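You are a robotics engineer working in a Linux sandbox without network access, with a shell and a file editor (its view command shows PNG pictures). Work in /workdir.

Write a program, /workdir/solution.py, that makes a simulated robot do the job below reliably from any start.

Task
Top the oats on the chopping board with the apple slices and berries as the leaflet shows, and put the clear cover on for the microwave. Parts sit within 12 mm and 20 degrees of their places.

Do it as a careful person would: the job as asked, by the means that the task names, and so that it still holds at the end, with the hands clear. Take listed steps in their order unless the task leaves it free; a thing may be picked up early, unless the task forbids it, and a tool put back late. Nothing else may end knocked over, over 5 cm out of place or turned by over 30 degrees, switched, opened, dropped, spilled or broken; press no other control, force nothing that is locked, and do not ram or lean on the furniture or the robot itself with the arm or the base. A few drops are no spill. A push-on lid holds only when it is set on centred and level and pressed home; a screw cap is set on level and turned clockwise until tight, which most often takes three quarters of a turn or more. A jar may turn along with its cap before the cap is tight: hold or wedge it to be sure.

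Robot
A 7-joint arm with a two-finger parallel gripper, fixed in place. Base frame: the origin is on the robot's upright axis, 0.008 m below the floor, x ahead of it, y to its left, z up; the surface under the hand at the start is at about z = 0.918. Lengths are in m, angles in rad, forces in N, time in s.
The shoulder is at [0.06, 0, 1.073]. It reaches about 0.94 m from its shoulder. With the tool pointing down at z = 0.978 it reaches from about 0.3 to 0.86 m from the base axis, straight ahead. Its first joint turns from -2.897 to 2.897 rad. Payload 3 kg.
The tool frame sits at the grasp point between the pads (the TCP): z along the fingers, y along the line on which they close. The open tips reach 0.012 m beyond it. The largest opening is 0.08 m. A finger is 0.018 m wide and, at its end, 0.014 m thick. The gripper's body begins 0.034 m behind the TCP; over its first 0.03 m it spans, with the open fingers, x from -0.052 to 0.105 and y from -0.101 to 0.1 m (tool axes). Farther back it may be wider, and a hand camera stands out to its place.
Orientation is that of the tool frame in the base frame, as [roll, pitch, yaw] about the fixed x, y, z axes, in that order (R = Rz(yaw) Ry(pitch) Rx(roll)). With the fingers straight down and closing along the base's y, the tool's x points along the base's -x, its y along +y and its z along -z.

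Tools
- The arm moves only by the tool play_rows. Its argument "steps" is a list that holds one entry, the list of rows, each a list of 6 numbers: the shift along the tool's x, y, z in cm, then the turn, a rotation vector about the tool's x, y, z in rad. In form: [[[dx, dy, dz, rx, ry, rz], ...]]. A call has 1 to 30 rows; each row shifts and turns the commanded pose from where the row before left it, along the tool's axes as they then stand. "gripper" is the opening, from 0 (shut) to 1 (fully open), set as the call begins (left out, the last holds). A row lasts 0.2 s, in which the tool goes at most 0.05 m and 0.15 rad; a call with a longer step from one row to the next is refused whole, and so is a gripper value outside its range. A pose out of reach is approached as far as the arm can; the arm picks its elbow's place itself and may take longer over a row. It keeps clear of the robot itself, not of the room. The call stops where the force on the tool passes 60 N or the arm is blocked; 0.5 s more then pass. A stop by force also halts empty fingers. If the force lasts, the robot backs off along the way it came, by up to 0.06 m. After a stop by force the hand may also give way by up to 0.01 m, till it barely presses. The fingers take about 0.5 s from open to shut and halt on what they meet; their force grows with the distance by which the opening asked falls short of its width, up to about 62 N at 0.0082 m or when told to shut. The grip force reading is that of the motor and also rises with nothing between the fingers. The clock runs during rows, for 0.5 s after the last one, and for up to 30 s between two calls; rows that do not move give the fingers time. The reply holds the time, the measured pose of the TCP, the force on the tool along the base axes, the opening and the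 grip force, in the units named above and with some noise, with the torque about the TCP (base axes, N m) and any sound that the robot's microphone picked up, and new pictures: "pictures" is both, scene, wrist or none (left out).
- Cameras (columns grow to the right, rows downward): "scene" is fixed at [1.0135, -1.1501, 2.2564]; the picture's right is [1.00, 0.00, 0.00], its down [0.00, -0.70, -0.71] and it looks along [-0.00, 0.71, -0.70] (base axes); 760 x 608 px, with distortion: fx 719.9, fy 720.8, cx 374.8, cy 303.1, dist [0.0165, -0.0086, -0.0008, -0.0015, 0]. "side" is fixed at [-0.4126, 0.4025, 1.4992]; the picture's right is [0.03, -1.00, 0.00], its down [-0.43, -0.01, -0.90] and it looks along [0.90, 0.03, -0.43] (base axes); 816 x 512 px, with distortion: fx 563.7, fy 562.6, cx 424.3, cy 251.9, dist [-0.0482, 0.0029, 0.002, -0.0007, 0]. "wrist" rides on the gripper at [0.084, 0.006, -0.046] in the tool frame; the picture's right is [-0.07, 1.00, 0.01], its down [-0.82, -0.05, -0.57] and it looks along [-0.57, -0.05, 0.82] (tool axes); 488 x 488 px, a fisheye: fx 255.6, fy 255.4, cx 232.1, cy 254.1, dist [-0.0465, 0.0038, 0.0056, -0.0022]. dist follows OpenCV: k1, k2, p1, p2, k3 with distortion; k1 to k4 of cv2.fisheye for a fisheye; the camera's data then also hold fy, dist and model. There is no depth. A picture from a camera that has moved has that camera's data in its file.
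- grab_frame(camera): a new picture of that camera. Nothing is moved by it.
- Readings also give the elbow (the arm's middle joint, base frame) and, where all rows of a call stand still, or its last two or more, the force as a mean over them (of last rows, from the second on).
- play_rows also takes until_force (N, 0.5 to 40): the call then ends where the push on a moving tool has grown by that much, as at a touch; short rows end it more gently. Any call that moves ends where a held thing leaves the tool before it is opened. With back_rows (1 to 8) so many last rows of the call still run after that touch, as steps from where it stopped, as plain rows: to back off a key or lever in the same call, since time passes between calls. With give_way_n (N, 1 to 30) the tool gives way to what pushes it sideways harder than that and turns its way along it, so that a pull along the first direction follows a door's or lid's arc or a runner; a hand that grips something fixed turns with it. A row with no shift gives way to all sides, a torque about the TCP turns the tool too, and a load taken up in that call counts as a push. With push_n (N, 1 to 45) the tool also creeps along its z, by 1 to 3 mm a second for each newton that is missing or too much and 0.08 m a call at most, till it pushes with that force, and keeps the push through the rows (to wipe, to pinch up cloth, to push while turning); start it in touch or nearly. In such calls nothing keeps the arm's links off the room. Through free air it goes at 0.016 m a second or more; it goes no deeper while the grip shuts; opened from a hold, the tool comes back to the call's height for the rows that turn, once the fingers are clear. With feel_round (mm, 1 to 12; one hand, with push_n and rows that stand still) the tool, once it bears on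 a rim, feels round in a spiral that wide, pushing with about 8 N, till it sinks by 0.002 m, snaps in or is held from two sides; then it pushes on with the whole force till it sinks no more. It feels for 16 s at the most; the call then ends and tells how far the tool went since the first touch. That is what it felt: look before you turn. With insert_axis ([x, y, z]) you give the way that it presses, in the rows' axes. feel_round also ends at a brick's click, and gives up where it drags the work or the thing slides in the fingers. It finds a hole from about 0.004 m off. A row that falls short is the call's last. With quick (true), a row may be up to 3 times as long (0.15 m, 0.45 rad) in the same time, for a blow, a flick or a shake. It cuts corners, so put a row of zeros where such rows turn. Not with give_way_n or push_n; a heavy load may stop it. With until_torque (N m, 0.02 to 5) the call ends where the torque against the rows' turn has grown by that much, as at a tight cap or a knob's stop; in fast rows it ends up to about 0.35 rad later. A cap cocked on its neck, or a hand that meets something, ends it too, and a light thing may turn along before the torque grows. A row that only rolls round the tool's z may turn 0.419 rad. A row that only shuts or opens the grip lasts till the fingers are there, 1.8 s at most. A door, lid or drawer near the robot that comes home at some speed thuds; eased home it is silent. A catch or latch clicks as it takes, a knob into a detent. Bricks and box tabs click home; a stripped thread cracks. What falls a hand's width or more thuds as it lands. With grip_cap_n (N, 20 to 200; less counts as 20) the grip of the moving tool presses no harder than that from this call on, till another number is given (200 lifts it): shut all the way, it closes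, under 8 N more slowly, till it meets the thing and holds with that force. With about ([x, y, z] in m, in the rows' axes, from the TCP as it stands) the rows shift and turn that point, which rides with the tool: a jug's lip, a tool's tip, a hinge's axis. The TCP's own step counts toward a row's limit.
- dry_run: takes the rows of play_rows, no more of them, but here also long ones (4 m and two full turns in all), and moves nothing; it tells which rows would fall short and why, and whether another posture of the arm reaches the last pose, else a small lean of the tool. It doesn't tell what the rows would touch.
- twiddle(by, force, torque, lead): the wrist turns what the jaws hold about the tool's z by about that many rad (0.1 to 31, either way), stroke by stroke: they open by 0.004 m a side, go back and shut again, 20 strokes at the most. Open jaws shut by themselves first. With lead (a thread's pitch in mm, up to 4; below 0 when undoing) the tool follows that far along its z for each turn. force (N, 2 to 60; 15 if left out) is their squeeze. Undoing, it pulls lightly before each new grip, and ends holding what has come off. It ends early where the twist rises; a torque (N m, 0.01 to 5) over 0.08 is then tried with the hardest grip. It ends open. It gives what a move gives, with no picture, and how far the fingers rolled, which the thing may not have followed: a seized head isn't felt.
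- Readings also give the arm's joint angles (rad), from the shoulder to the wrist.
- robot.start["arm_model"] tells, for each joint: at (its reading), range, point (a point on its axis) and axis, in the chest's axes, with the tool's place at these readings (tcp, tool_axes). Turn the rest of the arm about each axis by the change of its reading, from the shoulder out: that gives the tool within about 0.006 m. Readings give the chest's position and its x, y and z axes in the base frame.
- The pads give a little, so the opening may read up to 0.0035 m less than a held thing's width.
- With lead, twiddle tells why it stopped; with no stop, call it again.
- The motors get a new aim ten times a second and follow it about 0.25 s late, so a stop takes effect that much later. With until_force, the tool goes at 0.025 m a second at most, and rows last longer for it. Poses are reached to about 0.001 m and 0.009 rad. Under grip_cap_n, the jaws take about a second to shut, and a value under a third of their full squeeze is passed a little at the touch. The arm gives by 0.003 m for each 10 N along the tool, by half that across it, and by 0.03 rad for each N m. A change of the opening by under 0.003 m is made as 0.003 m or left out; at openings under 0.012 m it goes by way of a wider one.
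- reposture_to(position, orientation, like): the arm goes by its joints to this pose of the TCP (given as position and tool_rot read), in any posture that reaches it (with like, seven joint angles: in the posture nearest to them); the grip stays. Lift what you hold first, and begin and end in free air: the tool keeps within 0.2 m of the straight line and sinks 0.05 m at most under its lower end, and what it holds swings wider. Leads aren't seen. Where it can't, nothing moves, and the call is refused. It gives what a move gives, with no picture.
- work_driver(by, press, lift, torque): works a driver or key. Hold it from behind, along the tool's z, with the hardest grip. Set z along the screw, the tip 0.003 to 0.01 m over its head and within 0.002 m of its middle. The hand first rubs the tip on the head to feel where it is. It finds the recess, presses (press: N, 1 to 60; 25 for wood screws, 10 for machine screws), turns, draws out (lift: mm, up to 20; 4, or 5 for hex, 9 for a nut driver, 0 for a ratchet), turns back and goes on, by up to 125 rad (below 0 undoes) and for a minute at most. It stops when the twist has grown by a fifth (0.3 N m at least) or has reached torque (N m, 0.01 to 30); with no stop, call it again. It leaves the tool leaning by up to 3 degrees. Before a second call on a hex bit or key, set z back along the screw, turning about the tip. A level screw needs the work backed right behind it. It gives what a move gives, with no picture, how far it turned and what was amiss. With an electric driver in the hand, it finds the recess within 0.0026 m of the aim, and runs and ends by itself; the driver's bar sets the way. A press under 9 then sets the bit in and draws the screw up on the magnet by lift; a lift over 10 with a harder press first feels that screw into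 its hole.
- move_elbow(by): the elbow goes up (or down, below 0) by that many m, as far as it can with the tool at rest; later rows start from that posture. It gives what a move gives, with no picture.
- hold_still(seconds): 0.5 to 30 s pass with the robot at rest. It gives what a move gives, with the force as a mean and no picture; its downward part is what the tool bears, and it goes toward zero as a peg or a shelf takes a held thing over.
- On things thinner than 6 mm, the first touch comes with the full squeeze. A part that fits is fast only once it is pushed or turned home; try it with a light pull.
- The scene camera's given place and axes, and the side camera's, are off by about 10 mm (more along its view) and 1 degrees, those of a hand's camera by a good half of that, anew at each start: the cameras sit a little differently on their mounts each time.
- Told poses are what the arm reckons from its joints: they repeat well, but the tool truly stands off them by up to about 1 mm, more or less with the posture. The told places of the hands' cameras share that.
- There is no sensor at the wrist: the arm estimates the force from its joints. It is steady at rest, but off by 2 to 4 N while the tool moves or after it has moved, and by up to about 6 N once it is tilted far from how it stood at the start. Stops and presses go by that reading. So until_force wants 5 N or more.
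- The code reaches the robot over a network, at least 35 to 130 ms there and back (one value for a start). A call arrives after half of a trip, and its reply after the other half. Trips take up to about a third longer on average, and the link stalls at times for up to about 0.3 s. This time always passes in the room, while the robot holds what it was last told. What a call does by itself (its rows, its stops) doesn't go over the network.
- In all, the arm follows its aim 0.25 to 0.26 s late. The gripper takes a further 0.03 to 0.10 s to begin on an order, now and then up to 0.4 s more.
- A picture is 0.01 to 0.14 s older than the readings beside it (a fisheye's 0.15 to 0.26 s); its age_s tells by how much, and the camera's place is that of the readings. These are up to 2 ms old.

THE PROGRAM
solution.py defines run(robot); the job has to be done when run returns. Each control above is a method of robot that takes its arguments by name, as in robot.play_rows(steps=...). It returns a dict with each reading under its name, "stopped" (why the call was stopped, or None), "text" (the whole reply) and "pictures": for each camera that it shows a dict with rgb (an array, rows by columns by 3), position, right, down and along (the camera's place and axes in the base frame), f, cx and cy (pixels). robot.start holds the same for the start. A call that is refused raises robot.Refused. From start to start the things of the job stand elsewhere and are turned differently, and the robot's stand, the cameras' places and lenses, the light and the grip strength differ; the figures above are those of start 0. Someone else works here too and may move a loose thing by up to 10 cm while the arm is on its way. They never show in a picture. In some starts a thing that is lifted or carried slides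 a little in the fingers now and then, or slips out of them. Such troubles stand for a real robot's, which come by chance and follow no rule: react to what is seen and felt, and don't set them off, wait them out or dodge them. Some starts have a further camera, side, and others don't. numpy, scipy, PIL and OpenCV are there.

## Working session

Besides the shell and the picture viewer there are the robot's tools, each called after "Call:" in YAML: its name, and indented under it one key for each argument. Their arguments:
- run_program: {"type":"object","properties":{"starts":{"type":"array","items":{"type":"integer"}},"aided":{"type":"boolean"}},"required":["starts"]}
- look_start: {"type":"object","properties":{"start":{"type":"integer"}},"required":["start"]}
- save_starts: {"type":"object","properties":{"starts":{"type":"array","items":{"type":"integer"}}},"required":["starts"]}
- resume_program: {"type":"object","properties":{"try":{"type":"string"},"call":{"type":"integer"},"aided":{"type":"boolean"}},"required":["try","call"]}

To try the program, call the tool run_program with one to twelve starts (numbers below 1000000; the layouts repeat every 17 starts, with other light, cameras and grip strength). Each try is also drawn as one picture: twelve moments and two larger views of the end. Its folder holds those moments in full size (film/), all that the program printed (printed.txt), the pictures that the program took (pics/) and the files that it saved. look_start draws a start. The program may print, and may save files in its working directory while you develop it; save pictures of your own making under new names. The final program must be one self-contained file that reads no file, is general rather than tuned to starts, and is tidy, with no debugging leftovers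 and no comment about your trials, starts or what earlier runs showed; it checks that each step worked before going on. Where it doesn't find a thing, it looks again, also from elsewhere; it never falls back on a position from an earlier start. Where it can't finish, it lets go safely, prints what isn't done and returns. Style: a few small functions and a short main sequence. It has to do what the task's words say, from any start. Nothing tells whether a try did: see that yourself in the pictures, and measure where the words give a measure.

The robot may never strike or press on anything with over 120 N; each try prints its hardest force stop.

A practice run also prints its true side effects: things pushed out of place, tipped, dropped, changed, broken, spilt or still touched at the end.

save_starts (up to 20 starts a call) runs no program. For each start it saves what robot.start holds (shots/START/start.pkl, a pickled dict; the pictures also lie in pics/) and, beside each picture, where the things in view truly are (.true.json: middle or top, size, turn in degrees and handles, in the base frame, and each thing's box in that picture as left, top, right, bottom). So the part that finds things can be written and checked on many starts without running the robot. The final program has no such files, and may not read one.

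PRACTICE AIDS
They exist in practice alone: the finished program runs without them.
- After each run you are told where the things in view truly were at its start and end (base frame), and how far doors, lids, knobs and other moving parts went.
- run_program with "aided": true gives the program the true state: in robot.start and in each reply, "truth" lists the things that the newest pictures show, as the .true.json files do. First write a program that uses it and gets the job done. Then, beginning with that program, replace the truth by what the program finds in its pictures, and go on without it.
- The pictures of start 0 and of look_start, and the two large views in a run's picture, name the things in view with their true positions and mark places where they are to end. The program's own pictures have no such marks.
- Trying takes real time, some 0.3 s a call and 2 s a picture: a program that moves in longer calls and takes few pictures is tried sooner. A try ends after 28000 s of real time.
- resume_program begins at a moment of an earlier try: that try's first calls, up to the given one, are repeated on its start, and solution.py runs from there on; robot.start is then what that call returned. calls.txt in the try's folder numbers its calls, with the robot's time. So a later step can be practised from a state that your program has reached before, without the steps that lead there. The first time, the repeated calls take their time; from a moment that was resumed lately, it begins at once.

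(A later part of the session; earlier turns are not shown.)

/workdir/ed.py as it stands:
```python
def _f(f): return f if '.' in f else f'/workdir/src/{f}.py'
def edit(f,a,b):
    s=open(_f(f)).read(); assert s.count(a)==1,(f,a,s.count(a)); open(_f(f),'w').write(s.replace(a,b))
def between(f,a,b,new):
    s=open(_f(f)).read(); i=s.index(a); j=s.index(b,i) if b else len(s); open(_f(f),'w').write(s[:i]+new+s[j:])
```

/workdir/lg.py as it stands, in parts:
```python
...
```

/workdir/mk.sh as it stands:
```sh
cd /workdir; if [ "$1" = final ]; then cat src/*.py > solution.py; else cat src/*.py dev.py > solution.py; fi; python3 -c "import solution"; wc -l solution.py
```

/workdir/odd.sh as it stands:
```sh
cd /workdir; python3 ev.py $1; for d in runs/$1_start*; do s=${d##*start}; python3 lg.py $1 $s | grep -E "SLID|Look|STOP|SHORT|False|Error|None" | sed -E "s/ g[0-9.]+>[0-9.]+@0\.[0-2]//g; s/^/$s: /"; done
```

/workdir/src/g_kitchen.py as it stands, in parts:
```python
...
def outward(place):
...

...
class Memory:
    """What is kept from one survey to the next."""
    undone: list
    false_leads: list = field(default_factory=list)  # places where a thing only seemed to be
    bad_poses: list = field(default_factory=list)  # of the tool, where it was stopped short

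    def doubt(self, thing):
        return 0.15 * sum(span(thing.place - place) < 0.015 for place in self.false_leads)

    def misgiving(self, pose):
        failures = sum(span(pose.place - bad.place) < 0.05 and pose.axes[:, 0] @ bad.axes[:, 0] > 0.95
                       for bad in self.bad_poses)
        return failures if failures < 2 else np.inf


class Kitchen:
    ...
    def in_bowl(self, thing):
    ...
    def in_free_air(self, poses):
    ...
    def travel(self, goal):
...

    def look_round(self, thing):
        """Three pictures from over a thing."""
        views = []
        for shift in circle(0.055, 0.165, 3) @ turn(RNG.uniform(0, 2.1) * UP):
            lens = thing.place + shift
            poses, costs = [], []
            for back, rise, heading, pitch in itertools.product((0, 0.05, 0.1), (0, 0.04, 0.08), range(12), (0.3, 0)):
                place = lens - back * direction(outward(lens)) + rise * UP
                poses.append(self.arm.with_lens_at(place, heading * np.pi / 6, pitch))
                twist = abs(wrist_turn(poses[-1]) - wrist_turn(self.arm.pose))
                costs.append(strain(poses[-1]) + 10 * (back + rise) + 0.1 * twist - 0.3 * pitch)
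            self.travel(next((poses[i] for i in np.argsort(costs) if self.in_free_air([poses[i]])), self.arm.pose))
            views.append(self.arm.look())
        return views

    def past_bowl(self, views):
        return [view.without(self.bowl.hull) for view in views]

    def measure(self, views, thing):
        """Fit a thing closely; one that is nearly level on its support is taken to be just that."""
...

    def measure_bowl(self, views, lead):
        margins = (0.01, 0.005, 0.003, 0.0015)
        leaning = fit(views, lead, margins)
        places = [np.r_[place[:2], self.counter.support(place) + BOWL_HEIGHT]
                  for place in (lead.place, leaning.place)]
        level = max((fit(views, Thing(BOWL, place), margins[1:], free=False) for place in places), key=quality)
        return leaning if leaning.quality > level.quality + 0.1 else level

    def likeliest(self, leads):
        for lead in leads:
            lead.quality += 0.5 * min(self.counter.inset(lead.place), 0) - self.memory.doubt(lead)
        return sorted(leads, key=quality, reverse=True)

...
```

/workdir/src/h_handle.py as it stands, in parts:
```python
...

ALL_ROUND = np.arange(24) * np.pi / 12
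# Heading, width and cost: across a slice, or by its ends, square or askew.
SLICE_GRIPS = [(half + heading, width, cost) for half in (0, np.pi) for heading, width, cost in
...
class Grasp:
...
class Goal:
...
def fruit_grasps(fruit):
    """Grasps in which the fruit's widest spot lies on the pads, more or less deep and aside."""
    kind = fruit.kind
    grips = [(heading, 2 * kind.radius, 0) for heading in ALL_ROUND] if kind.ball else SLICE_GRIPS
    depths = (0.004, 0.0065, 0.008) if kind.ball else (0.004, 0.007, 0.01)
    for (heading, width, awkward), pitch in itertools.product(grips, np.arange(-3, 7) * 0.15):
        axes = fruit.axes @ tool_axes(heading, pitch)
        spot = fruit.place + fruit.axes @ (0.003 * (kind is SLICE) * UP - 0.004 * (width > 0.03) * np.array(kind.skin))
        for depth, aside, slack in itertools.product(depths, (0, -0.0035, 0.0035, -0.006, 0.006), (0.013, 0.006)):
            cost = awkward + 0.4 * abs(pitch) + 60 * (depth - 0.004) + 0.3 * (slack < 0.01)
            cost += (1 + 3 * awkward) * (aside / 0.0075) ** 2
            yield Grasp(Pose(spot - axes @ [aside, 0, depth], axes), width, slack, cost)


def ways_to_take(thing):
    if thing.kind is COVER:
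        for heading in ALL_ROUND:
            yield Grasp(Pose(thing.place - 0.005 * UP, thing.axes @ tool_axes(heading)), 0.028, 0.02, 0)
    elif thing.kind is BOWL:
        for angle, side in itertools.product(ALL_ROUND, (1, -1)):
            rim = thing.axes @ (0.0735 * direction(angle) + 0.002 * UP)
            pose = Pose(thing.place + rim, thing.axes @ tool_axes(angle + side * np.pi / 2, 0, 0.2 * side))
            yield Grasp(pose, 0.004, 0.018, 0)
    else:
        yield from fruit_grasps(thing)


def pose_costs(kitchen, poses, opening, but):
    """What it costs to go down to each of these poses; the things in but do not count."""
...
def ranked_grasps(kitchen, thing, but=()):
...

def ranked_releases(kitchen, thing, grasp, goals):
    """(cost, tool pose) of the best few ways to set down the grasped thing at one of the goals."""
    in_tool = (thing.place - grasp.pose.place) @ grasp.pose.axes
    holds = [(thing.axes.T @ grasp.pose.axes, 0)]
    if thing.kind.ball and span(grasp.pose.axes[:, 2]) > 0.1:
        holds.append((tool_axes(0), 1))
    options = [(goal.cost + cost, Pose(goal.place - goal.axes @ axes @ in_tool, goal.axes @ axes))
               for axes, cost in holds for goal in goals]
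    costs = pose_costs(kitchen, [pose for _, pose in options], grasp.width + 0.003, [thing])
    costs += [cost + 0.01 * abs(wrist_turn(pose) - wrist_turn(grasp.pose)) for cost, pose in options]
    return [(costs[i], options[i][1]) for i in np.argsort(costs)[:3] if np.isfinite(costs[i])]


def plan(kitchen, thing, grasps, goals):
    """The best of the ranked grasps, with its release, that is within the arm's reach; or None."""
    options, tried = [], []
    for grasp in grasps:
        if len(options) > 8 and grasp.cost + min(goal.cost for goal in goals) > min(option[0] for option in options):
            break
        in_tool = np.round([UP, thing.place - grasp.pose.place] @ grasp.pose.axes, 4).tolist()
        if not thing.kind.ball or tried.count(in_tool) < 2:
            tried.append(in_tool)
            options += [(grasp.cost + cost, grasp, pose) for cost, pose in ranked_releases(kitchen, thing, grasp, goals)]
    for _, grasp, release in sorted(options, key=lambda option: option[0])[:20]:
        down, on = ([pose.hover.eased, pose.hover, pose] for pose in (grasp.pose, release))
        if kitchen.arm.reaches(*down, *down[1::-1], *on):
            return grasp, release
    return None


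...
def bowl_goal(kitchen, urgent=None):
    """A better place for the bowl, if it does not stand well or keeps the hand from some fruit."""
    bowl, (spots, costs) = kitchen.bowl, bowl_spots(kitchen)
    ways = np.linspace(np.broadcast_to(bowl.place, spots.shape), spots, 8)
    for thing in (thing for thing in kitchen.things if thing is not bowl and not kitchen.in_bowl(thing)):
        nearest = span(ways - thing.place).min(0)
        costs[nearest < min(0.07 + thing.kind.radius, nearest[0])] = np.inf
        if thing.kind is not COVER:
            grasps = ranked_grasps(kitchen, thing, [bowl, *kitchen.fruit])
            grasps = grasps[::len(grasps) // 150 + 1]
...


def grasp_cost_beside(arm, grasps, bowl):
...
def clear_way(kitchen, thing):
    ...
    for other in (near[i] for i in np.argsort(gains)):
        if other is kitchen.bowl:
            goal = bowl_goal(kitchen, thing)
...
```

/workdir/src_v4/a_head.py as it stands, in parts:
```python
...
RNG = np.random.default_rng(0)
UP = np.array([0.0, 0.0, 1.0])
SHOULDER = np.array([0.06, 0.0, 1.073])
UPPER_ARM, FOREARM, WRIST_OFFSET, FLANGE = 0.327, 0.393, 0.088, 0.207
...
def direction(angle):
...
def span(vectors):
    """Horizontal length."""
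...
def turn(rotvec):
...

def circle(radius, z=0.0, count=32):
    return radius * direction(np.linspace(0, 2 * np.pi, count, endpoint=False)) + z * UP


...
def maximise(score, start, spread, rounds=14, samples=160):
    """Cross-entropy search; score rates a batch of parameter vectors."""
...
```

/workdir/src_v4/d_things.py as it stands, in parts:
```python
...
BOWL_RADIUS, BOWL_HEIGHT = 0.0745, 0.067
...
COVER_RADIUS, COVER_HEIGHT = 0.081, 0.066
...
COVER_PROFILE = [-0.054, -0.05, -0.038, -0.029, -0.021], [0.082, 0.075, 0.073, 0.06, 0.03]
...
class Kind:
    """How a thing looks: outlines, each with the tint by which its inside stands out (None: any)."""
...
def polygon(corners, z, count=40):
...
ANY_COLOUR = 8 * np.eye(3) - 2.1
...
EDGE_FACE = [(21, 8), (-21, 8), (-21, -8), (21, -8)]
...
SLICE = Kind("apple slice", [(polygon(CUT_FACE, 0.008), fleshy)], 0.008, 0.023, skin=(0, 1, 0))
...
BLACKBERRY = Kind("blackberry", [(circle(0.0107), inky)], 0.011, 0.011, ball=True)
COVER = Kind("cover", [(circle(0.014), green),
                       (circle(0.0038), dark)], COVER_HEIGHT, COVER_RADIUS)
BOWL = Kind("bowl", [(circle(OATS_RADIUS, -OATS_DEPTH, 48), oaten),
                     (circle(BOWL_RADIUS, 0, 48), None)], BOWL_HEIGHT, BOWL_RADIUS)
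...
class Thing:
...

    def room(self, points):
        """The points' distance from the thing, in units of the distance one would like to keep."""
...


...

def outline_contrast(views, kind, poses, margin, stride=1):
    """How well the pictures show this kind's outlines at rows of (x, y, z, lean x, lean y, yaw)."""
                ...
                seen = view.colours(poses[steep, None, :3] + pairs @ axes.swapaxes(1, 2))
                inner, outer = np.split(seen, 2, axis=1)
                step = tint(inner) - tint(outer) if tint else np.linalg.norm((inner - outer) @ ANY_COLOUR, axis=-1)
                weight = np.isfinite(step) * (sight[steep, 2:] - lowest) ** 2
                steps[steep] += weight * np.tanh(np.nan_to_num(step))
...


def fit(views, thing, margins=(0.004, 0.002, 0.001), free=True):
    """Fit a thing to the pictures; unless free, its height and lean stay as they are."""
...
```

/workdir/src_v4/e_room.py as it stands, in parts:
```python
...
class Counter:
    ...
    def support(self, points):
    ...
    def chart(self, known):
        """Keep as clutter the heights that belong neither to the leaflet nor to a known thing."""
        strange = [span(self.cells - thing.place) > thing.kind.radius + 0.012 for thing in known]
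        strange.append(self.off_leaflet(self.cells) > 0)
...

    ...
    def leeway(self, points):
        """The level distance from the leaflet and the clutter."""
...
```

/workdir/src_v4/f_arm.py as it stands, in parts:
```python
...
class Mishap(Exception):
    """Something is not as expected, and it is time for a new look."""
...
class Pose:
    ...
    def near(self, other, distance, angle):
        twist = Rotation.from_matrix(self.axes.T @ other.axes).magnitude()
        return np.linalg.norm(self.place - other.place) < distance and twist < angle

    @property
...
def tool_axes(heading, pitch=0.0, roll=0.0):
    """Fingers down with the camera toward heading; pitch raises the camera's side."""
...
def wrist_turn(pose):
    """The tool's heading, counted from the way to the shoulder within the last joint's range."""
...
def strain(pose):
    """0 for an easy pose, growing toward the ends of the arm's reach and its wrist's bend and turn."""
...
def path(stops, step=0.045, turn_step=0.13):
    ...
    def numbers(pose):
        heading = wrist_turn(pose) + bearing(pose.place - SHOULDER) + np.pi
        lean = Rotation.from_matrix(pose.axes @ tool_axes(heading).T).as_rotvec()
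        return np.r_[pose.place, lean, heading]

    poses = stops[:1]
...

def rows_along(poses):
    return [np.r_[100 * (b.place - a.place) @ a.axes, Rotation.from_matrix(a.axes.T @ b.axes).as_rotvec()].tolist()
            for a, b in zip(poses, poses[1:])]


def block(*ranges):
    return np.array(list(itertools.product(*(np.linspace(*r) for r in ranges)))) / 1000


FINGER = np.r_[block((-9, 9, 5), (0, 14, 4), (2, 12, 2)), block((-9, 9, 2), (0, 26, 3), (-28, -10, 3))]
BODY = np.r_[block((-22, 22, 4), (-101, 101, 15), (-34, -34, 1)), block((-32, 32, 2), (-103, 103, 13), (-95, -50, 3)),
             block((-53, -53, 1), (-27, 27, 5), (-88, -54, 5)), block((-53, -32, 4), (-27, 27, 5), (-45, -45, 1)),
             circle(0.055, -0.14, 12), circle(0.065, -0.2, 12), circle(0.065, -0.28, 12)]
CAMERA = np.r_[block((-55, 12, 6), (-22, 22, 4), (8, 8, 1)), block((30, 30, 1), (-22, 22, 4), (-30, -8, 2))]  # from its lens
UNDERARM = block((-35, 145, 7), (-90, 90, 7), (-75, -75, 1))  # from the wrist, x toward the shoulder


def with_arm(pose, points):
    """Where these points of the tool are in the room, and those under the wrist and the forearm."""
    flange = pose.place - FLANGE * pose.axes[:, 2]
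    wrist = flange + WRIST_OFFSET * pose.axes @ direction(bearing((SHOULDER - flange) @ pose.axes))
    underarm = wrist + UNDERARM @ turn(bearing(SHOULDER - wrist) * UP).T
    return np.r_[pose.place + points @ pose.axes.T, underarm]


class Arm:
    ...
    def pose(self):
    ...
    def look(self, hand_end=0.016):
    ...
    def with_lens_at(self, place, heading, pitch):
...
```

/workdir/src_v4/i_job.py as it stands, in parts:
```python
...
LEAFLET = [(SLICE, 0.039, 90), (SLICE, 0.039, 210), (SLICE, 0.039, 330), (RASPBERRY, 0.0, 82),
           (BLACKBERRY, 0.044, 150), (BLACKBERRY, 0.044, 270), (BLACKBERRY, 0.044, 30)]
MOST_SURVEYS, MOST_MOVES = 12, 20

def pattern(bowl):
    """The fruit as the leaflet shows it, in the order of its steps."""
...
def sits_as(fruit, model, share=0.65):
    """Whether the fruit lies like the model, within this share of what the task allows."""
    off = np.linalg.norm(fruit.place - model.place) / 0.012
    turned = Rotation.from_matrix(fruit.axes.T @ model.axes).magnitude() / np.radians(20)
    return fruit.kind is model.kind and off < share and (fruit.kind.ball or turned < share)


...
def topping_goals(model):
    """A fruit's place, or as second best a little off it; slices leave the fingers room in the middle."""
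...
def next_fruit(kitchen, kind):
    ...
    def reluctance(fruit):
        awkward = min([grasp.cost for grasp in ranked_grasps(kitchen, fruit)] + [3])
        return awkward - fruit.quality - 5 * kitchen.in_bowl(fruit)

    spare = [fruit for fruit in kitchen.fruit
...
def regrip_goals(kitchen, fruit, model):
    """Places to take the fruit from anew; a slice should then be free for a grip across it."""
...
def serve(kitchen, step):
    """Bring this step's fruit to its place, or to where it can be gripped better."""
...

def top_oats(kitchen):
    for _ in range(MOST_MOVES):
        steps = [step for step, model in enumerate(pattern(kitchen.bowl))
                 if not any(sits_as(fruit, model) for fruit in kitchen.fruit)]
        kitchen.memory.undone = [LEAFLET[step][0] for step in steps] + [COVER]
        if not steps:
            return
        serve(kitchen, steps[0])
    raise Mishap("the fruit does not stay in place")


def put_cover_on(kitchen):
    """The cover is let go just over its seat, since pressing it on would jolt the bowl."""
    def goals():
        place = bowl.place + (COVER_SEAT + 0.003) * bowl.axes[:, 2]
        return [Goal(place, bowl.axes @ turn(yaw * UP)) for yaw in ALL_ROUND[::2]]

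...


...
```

```bash
cd /workdir; sh odd.sh 038 | cut -c1-330
```

```text
start300 OK  a2 a1 a1 r4 b1 b1 b1/t51 m4 | pinch 20.3@1.2 21.3@1.3 20.8@2.1 | aaaaOaarbbbc stops 0 unreach 0
start301 OK  a1 a4 a3 r3 b1 b1 b1 m4 | pinch 21.7@1.4 21.5@1.3 21.6@1.0 | aaaarrbbbc stops 1 unreach 0
start302 OK  a2 a1 a1 r3 b1 b1 b1 m1 | pinch 21.6@1.2 21.8@1.2 | Oaaaarbbbc stops 0 unreach 0
start303 OK  a2 a4 a4 r3 b1 b2 b1/t129 m3 | pinch 20.4@1.0 20.2@1.5 21.8@1.7 22.4@1.6 | aaaaarrbbbObc stops 0 unreach 0
start304 OK  a2 a3 a2 r5/t129 b1 b2 b2/t129 m1 | pinch 20.6@2.0 22.0@1.2 22.3@1.0 21.5@1.1 | aaarbbbc stops 0 unreach 0
start305 OK  a1/t180 a2 a1 r3 b1 b2 b3 m1 | pinch 20.5@1.5 21.9@1.8 21.3@1.4 | Oaaaaarbbbcbc stops 0 unreach 0
300: PLAN 156 t 266.1 apple slice None
301: PLAN 89 t 157.3 apple slice [0.657 0.302 0.915] h-29 w124 wd0.046 sl0.013 c0.14 -> [0.663 0.389 0.930] h-45 w102 dn g0.0>44.5@17.8 STOP 106 row 2: the held thing left the tool [0.663, 0.389, 0.966] [0.3, 0.1, 0.0] 0.028 0.0
301:  m36 apple [0.663 0.388 0.953] y280 l24 q0.19 err[ 3.2 -2.4 30.4] tilt0Looking again: the apple slice is not where it was seen.
301:  SHORT withdraw [0.694 0.491 1.092] h15 p8 w157 for [0.695 0.491 1.198 ] h15 p8 w157 [0.541, 1.019, 0.44, 0.503, -0.435, 1.525, -2.656]
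303: PLAN 137 t 224.0 apple slice [0.543 0.293 0.929] h-97 w51 wd0.018 sl0.013 c0.00 -> [0.433 0.441 0.983] h-2 w128 dn g0.0>17.8@18.7 B dn B SLID[-3. -0. 2.] g0.0>0.0@7.0
303: PLAN 425 t 629.0 blackberry None
305: PLAN 192 t 298.8 apple slice [0.601 0.520 0.920] h-144 w-7 wd0.041 sl0.013 c1.66 -> [0.607 0.284 0.935] h168 w-40 dn g0.0>18.1@22.3Looking again: the apple slice was not gripped.
305:  SHORT withdraw [0.599 0.519 1.15 ] h-144 w-8 for [0.600 0.520 1.198 ] h-144 p0 w-8 [0.826, 0.923, -0.206, 0.449, 0.164, 1.775, 0.101]
305: PLAN 410 t 660.6 blackberry None
```

```bash
cd /workdir; rm -rf src_v4; cp -r src src_v4; awk 'length>110 {print FILENAME":"FNR": "$0}' src/*.py; python3 -m pyflakes solution.py 2>&1 | head; python3 --version
```

```text
src/d_things.py:66: ARCH = np.array([(x, y, 0.0135 * np.sqrt(1 - (x / 0.0228) ** 2) - 0.0045) for x, y, _ in polygon(EDGE_FACE, 0)])
src/d_things.py:111:             return np.minimum(np.maximum(radius - np.interp(z - 0.006, *COVER_PROFILE), z + 0.02), np.maximum(radius - 0.02, z)) / 0.012
src/d_things.py:143:                 step = tint(inner) - tint(outer) if tint else np.linalg.norm((inner - outer) @ ANY_COLOUR, axis=-1)
src/d_things.py:161:         pose, _ = maximise(lambda poses: outline_contrast(views, kind, poses, margin), pose, spread * margin, 8, 100)
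src/f_arm.py:83:     return [np.r_[100 * (b.place - a.place) @ a.axes, Rotation.from_matrix(a.axes.T @ b.axes).as_rotvec()].tolist()
src/f_arm.py:92: BODY = np.r_[block((-22, 22, 4), (-101, 101, 15), (-34, -34, 1)), block((-32, 32, 2), (-103, 103, 13), (-95, -50, 3)),
src/f_arm.py:93:              block((-53, -53, 1), (-27, 27, 5), (-88, -54, 5)), block((-53, -32, 4), (-27, 27, 5), (-45, -45, 1)),
src/f_arm.py:95: CAMERA = np.r_[block((-55, 12, 6), (-22, 22, 4), (8, 8, 1)), block((30, 30, 1), (-22, 22, 4), (-30, -8, 2))]  # from its lens
src/f_arm.py:114:         return Pose(np.array(self.state["position"]), Rotation.from_euler("xyz", self.state["tool_rot"]).as_matrix())
src/g_kitchen.py:39:     stations = [(right, -0.15, back + np.pi, pitch) for right, pitch in ((-0.26, 0.5), (-0.085, 0), (0.085, 0.5), (0.26, 0))]
src/g_kitchen.py:127:             for back, rise, heading, pitch in itertools.product((0, 0.05, 0.1), (0, 0.04, 0.08), range(12), (0.3, 0)):
src/g_kitchen.py:132:             self.travel(next((poses[i] for i in np.argsort(costs) if self.in_free_air([poses[i]])), self.arm.pose))
src/g_kitchen.py:158:         level = max((fit(views, Thing(BOWL, place), margins[1:], free=False) for place in places), key=quality)
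src/g_kitchen.py:192:         spots = spots[(span(spots - self.bowl.place) > 0.06) & (span(spots - self.cover.place) > COVER_RADIUS)]
src/g_kitchen.py:207:         seen = self.measure(clear, min(leads, key=lambda lead: 5 * span(lead.place - thing.place) - lead.quality))
src/h_handle.py:36:         spot = fruit.place + fruit.axes @ (0.003 * (kind is SLICE) * UP - 0.004 * (width > 0.03) * np.array(kind.skin))
src/h_handle.py:37:         for depth, aside, slack in itertools.product(depths, (0, -0.0035, 0.0035, -0.006, 0.006), (0.013, 0.006)):
src/h_handle.py:72:         for grasp, cost in zip(alike, pose_costs(kitchen, [grasp.pose for grasp in alike], opening, [thing, *but])):
src/h_handle.py:94:         if len(options) > 8 and grasp.cost + min(goal.cost for goal in goals) > min(option[0] for option in options):
src/h_handle.py:99:             options += [(grasp.cost + cost, grasp, pose) for cost, pose in ranked_releases(kitchen, thing, grasp, goals)]
src/h_handle.py:196:             thing.place = arm.pose.place + arm.pose.axes @ grasp.pose.axes.T @ (thing.place - grasp.pose.place)
src/h_handle.py:206:     gaps = np.array([counter.leeway(spots)] + [span(spots - other.place) - other.kind.radius for other in others])
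src/h_handle.py:238:     costs += 40 * np.maximum(0.1 - counter.leeway(spots), 0) + 60 * np.maximum(span(spots - SHOULDER) - 0.73, 0)
src/h_handle.py:252:             costs += [min(grasp_cost_beside(kitchen.arm, grasps, Thing(BOWL, spot)), 20 if thing is urgent else 4)
src/h_handle.py:288:     near = [other for other in kitchen.things if other is not thing and span(other.place - thing.place) < 0.13 + other.kind.radius]
src/h_handle.py:289:     gains = [min([grasp.cost for grasp in ranked_grasps(kitchen, thing, [other])] + [9 + span(other.place - thing.place) - other.kind.radius])
src/i_job.py:34:         return [Goal(model.place + model.axes @ [0.002, 0, drop], model.axes, 150 * drop) for drop in (0.001, 0.004)]
src/i_job.py:70:         return regrip_goals(kitchen, fruit, model) + (topping_goals(model) if fruit.kind is model.kind else [])
python3.13: No module named pyflakes
Python 3.13.15
```

```bash
cd /workdir; python3 - <<'E'
from ed import *
edit('d_things','''ARCH = np.array([(x, y, 0.0135 * np.sqrt(1 - (x / 0.0228) ** 2) - 0.0045) for x, y, _ in polygon(EDGE_FACE, 0)])''',
'''ARCH = np.array([(x, y, 0.0135 * np.sqrt(1 - (x / 0.0228) ** 2) - 0.0045)
                 for x, y, _ in polygon(EDGE_FACE, 0)])''')
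edit('d_things','''COVER = Kind("cover", [(circle(0.014), green),
                       (circle(0.0038), dark)], COVER_HEIGHT, COVER_RADIUS)''','''COVER = Kind("cover", [(circle(0.014), green), (circle(0.0038), dark)], COVER_HEIGHT, COVER_RADIUS)''')
edit('d_things','''            return np.minimum(np.maximum(radius - np.interp(z - 0.006, *COVER_PROFILE), z + 0.02), np.maximum(radius - 0.02, z)) / 0.012
''','''            off_dome = np.maximum(radius - np.interp(z - 0.006, *COVER_PROFILE), z + 0.02)
            return np.minimum(off_dome, np.maximum(radius - 0.02, z)) / 0.012
''')
edit('d_things','''                inner, outer = np.split(seen, 2, axis=1)
                step = tint(inner) - tint(outer) if tint else np.linalg.norm((inner - outer) @ ANY_COLOUR, axis=-1)
''','''                step = colour_step(*np.split(seen, 2, axis=1), tint)
''')
edit('d_things','''def outline_contrast(''','''def colour_step(inner, outer, tint):
    return tint(inner) - tint(outer) if tint else np.linalg.norm((inner - outer) @ ANY_COLOUR, axis=-1)


def outline_contrast(''')
edit('d_things','''        pose, _ = maximise(lambda poses: outline_contrast(views, kind, poses, margin), pose, spread * margin, 8, 100)
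''','''        pose, _ = maximise(lambda poses: outline_contrast(views, kind, poses, margin),
                           pose, spread * margin, rounds=8, samples=100)
''')
edit('a_head','''def circle(radius''','''def rotvec_of(axes):
    return Rotation.from_matrix(axes).as_rotvec()


def angle_between(axes, other_axes):
    return np.linalg.norm(rotvec_of(axes.T @ other_axes))


def circle(radius''')
edit('f_arm','''        twist = Rotation.from_matrix(self.axes.T @ other.axes).magnitude()
        return np.linalg.norm(self.place - other.place) < distance and twist < angle
''','''        close = np.linalg.norm(self.place - other.place) < distance
        return close and angle_between(self.axes, other.axes) < angle
''')
edit('f_arm','''        lean = Rotation.from_matrix(pose.axes @ tool_axes(heading).T).as_rotvec()
        return np.r_[pose.place, lean, heading]
''','''        return np.r_[pose.place, rotvec_of(pose.axes @ tool_axes(heading).T), heading]
''')
between('f_arm','def rows_along','def with_arm','''def rows_along(poses):
    return [np.r_[100 * (b.place - a.place) @ a.axes, rotvec_of(a.axes.T @ b.axes)].tolist()
            for a, b in itertools.pairwise(poses)]


def block(*ranges):
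    """A lattice of points from (first, last, count) in mm along each axis."""
    return np.array(list(itertools.product(*(np.linspace(*r) for r in ranges)))) / 1000


FINGER = np.r_[block((-9, 9, 5), (0, 14, 4), (2, 12, 2)), block((-9, 9, 2), (0, 26, 3), (-28, -10, 3))]
BODY = np.r_[block((-22, 22, 4), (-101, 101, 15), (-34, -34, 1)),
             block((-32, 32, 2), (-103, 103, 13), (-95, -50, 3)),
             block((-53, -53, 1), (-27, 27, 5), (-88, -54, 5)),
             block((-53, -32, 4), (-27, 27, 5), (-45, -45, 1)),
             circle(0.055, -0.14, 12), circle(0.065, -0.2, 12), circle(0.065, -0.28, 12)]
CAMERA = np.r_[block((-55, 12, 6), (-22, 22, 4), (8, 8, 1)),
               block((30, 30, 1), (-22, 22, 4), (-30, -8, 2))]  # from its lens
UNDERARM = block((-35, 145, 7), (-90, 90, 7), (-75, -75, 1))  # from the wrist, x toward the shoulder


''')
edit('f_arm','''        return Pose(np.array(self.state["position"]), Rotation.from_euler("xyz", self.state["tool_rot"]).as_matrix())
''','''        axes = Rotation.from_euler("xyz", self.state["tool_rot"]).as_matrix()
        return Pose(np.array(self.state["position"]), axes)
''')
edit('g_kitchen','''    stations = [(right, -0.15, back + np.pi, pitch) for right, pitch in ((-0.26, 0.5), (-0.085, 0), (0.085, 0.5), (0.26, 0))]
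''','''    stations = [(right, -0.15, back + np.pi, pitch)
                for right, pitch in ((-0.26, 0.5), (-0.085, 0), (0.085, 0.5), (0.26, 0))]
''')
between('g_kitchen','    def look_round(self, thing):','    def past_bowl','''    def viewpoint(self, lens):
        """An easy pose in free air with the camera at or near this place."""
        poses, costs = [], []
        for back, rise in itertools.product((0, 0.05, 0.1), (0, 0.04, 0.08)):
            place = lens - back * direction(outward(lens)) + rise * UP
            for heading, pitch in itertools.product(ALL_ROUND[::2], (0.3, 0)):
                poses.append(self.arm.with_lens_at(place, heading, pitch))
                twist = abs(wrist_turn(poses[-1]) - wrist_turn(self.arm.pose))
                costs.append(strain(poses[-1]) + 10 * (back + rise) + 0.1 * twist - 0.3 * pitch)
        return next((poses[i] for i in np.argsort(costs) if self.in_free_air([poses[i]])), self.arm.pose)

    def look_round(self, thing):
        """Three pictures from over a thing."""
        views = []
        for shift in circle(0.055, 0.165, 3) @ turn(RNG.uniform(0, 2.1) * UP):
            self.travel(self.viewpoint(thing.place + shift))
            views.append(self.arm.look())
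        return views

''')
edit('h_handle','ALL_ROUND = np.arange(24) * np.pi / 12\n','')
edit('a_head','SHOULDER = ','ALL_ROUND = np.arange(24) * np.pi / 12\nSHOULDER = ')
between('g_kitchen','    def measure_bowl','    def likeliest','''    def measure_bowl(self, views, lead):
        """The bowl is taken to stand level, unless a leaning one fits clearly better."""
        def level_at(place):
            place = np.r_[place[:2], self.counter.support(place) + BOWL_HEIGHT]
            return fit(views, Thing(BOWL, place), margins[1:], free=False)

        margins = (0.01, 0.005, 0.003, 0.0015)
        leaning = fit(views, lead, margins)
        level = max(level_at(lead.place), level_at(leaning.place), key=quality)
        return leaning if leaning.quality > level.quality + 0.1 else level

''')
edit('g_kitchen','''        spots = spots[(span(spots - self.bowl.place) > 0.06) & (span(spots - self.cover.place) > COVER_RADIUS)]
''','''        spots = spots[span(spots - self.bowl.place) > 0.06]
        spots = spots[span(spots - self.cover.place) > COVER_RADIUS]
''')
edit('g_kitchen','''        seen = self.measure(clear, min(leads, key=lambda lead: 5 * span(lead.place - thing.place) - lead.quality))
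''','''        best = max(leads, key=lambda lead: lead.quality - 5 * span(lead.place - thing.place))
        seen = self.measure(clear, best)
''')
between('h_handle','    for (heading, width, awkward), pitch in itertools.product(grips','def ways_to_take','''    asides = (0, -0.0035, 0.0035, -0.006, 0.006)
    for (heading, width, awkward), pitch in itertools.product(grips, np.arange(-3, 7) * 0.15):
        axes = fruit.axes @ tool_axes(heading, pitch)
        widest = 0.003 * (kind is SLICE) * UP - 0.004 * (width > 0.03) * np.array(kind.skin)
        spot = fruit.place + fruit.axes @ widest
        for depth, aside, slack in itertools.product(depths, asides, (0.013, 0.006)):
            cost = awkward + 0.4 * abs(pitch) + 60 * (depth - 0.004) + 0.3 * (slack < 0.01)
            cost += (1 + 3 * awkward) * (aside / 0.0075) ** 2
            yield Grasp(Pose(spot - axes @ [aside, 0, depth], axes), width, slack, cost)


''')
edit('h_handle','''        for grasp, cost in zip(alike, pose_costs(kitchen, [grasp.pose for grasp in alike], opening, [thing, *but])):
''','''        costs = pose_costs(kitchen, [grasp.pose for grasp in alike], opening, [thing, *but])
        for grasp, cost in zip(alike, costs):
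''')
edit('h_handle','''def ranked_releases(''','''def awkwardness(kitchen, thing, most, but=()):
    """The cost of the thing's best grasp, up to most."""
    return min([grasp.cost for grasp in ranked_grasps(kitchen, thing, but)] + [most])


def ranked_releases(''')
between('h_handle','    options, tried = [], []','    for _, grasp, release in sorted','''    options, tried, easiest = [], [], min(goal.cost for goal in goals)
    for grasp in grasps:
        if len(options) > 8 and grasp.cost + easiest > min(cost for cost, _, _ in options):
            break
        in_tool = np.round([UP, thing.place - grasp.pose.place] @ grasp.pose.axes, 4).tolist()
        if not thing.kind.ball or tried.count(in_tool) < 2:
            tried.append(in_tool)
            releases = ranked_releases(kitchen, thing, grasp, goals)
            options += [(grasp.cost + cost, grasp, release) for cost, release in releases]
''')
edit('h_handle','''            thing.place = arm.pose.place + arm.pose.axes @ grasp.pose.axes.T @ (thing.place - grasp.pose.place)
''','''            in_tool = (thing.place - grasp.pose.place) @ grasp.pose.axes
            thing.place = arm.pose.place + arm.pose.axes @ in_tool
''')
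edit('h_handle','''    gaps = np.array([counter.leeway(spots)] + [span(spots - other.place) - other.kind.radius for other in others])
''','''    gaps = np.array([counter.leeway(spots)] + [other.gap(spots) for other in others])
''')
edit('d_things','''    def room(self, points):''','''    def gap(self, points):
        """The points' level distance from the circle round the thing."""
        return span(points - self.place) - self.kind.radius

    def room(self, points):''')
edit('e_room','[span(self.cells - thing.place) > thing.kind.radius + 0.012 for thing in known]','[thing.gap(self.cells) > 0.012 for thing in known]')
edit('h_handle','''    costs += 40 * np.maximum(0.1 - counter.leeway(spots), 0) + 60 * np.maximum(span(spots - SHOULDER) - 0.73, 0)
''','''    costs += 40 * np.maximum(0.1 - counter.leeway(spots), 0)
    costs += 60 * np.maximum(span(spots - SHOULDER) - 0.73, 0)
''')
edit('h_handle','''        nearest = span(ways - thing.place).min(0)
        costs[nearest < min(0.07 + thing.kind.radius, nearest[0])] = np.inf
''','''        nearest = thing.gap(ways).min(0)
        costs[nearest < min(0.07, nearest[0])] = np.inf
''')
edit('h_handle','''            costs += [min(grasp_cost_beside(kitchen.arm, grasps, Thing(BOWL, spot)), 20 if thing is urgent else 4)
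                      for spot in spots]
''','''            hindrance = [grasp_cost_beside(kitchen.arm, grasps, Thing(BOWL, spot)) for spot in spots]
            costs += np.minimum(hindrance, 20 if thing is urgent else 4)
''')
between('h_handle','    near = [other for other in kitchen.things if other is not thing and span','        if other is kitchen.bowl:','''    near = [other for other in kitchen.things if other is not thing and other.gap(thing.place) < 0.13]
    near.sort(key=lambda other: awkwardness(kitchen, thing, 9 + other.gap(thing.place), but=[other]))
    for other in near:
''')
edit('i_job','''        return [Goal(model.place + model.axes @ [0.002, 0, drop], model.axes, 150 * drop) for drop in (0.001, 0.004)]
''','''        return [Goal(model.place + model.axes @ [0.002, 0, drop], model.axes, 150 * drop)
                for drop in (0.001, 0.004)]
''')
edit('i_job','''        return regrip_goals(kitchen, fruit, model) + (topping_goals(model) if fruit.kind is model.kind else [])
''','''        direct = topping_goals(model) if fruit.kind is model.kind else []
        return regrip_goals(kitchen, fruit, model) + direct
''')
edit('i_job','''        awkward = min([grasp.cost for grasp in ranked_grasps(kitchen, fruit)] + [3])
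        return awkward - fruit.quality - 5 * kitchen.in_bowl(fruit)
''','''        return awkwardness(kitchen, fruit, 3) - fruit.quality - 5 * kitchen.in_bowl(fruit)
''')
edit('i_job','Rotation.from_matrix(fruit.axes.T @ model.axes).magnitude() / np.radians(20)','angle_between(fruit.axes, model.axes) / np.radians(20)')
edit('i_job','MOST_SURVEYS, MOST_MOVES = 12, 20','MOST_SURVEYS, MOST_MOVES = 15, 40')
between('i_job','def top_oats','def put_cover_on','''def top_oats(kitchen):
    memory = kitchen.memory
    while True:
        steps = [step for step, model in enumerate(pattern(kitchen.bowl))
                 if not any(sits_as(fruit, model) for fruit in kitchen.fruit)]
        memory.undone = [LEAFLET[step][0] for step in steps] + [COVER]
        if not steps:
            return
        if memory.moves == MOST_MOVES:
            raise Mishap("the fruit does not stay in place")
        memory.moves += 1
        serve(kitchen, steps[0])


''')
edit('g_kitchen','''    undone: list
''','''    undone: list
    moves: int = 0
''')
E
sh mk.sh; awk 'length>110 {print FILENAME":"FNR": "$0}' src/*.py; export OMP_NUM_THREADS=1 OPENBLAS_NUM_THREADS=1;  python3 t8.py 3 > /tmp/a.txt 2>&1 & cd /workdir; python3 t8.py 14 > /tmp/b.txt 2>&1; wait; cat /tmp/a.txt /tmp/b.txt | cut -c1-220; python3 t38.py 036_220
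```

```text
1544 solution.py
3: BOWL 0.0 by 0.076 | a 0.1+0.2 | a 0.0+0.2 | a 0.8(h-18 p34 w124 wd18)+0.4<11,1> | r 0.9(h-1 p-17 w149 wd21)+0.5<4,1> | b 0.4+0.2 | b 0.0+0.2 | b 0.0+0.2 t35
14: [q blackberry 0.60] | BOWL 0.0 by 0.089 | a-aside 0.8(h31 p43 w148 wd46) | a-aside 0.1 | a 0.3+0.2 | r-aside 1.5(h-131 p9 w-11 wd21) | b 0.6(h-131 p-9 w1 wd22)+0.2<5,1> | b 0.0+0.2 | b 0.3+0.2 t26
036 220 1.2/0.78/l12t14 0.3/0.76 0.4/0.82 0.3/0.77 0.0/0.80 0.6/0.78 0.4/0.78 0.2/0.71 0.2/0.73 0.1/0.72 0.5/0.76 0.3/0.72
```

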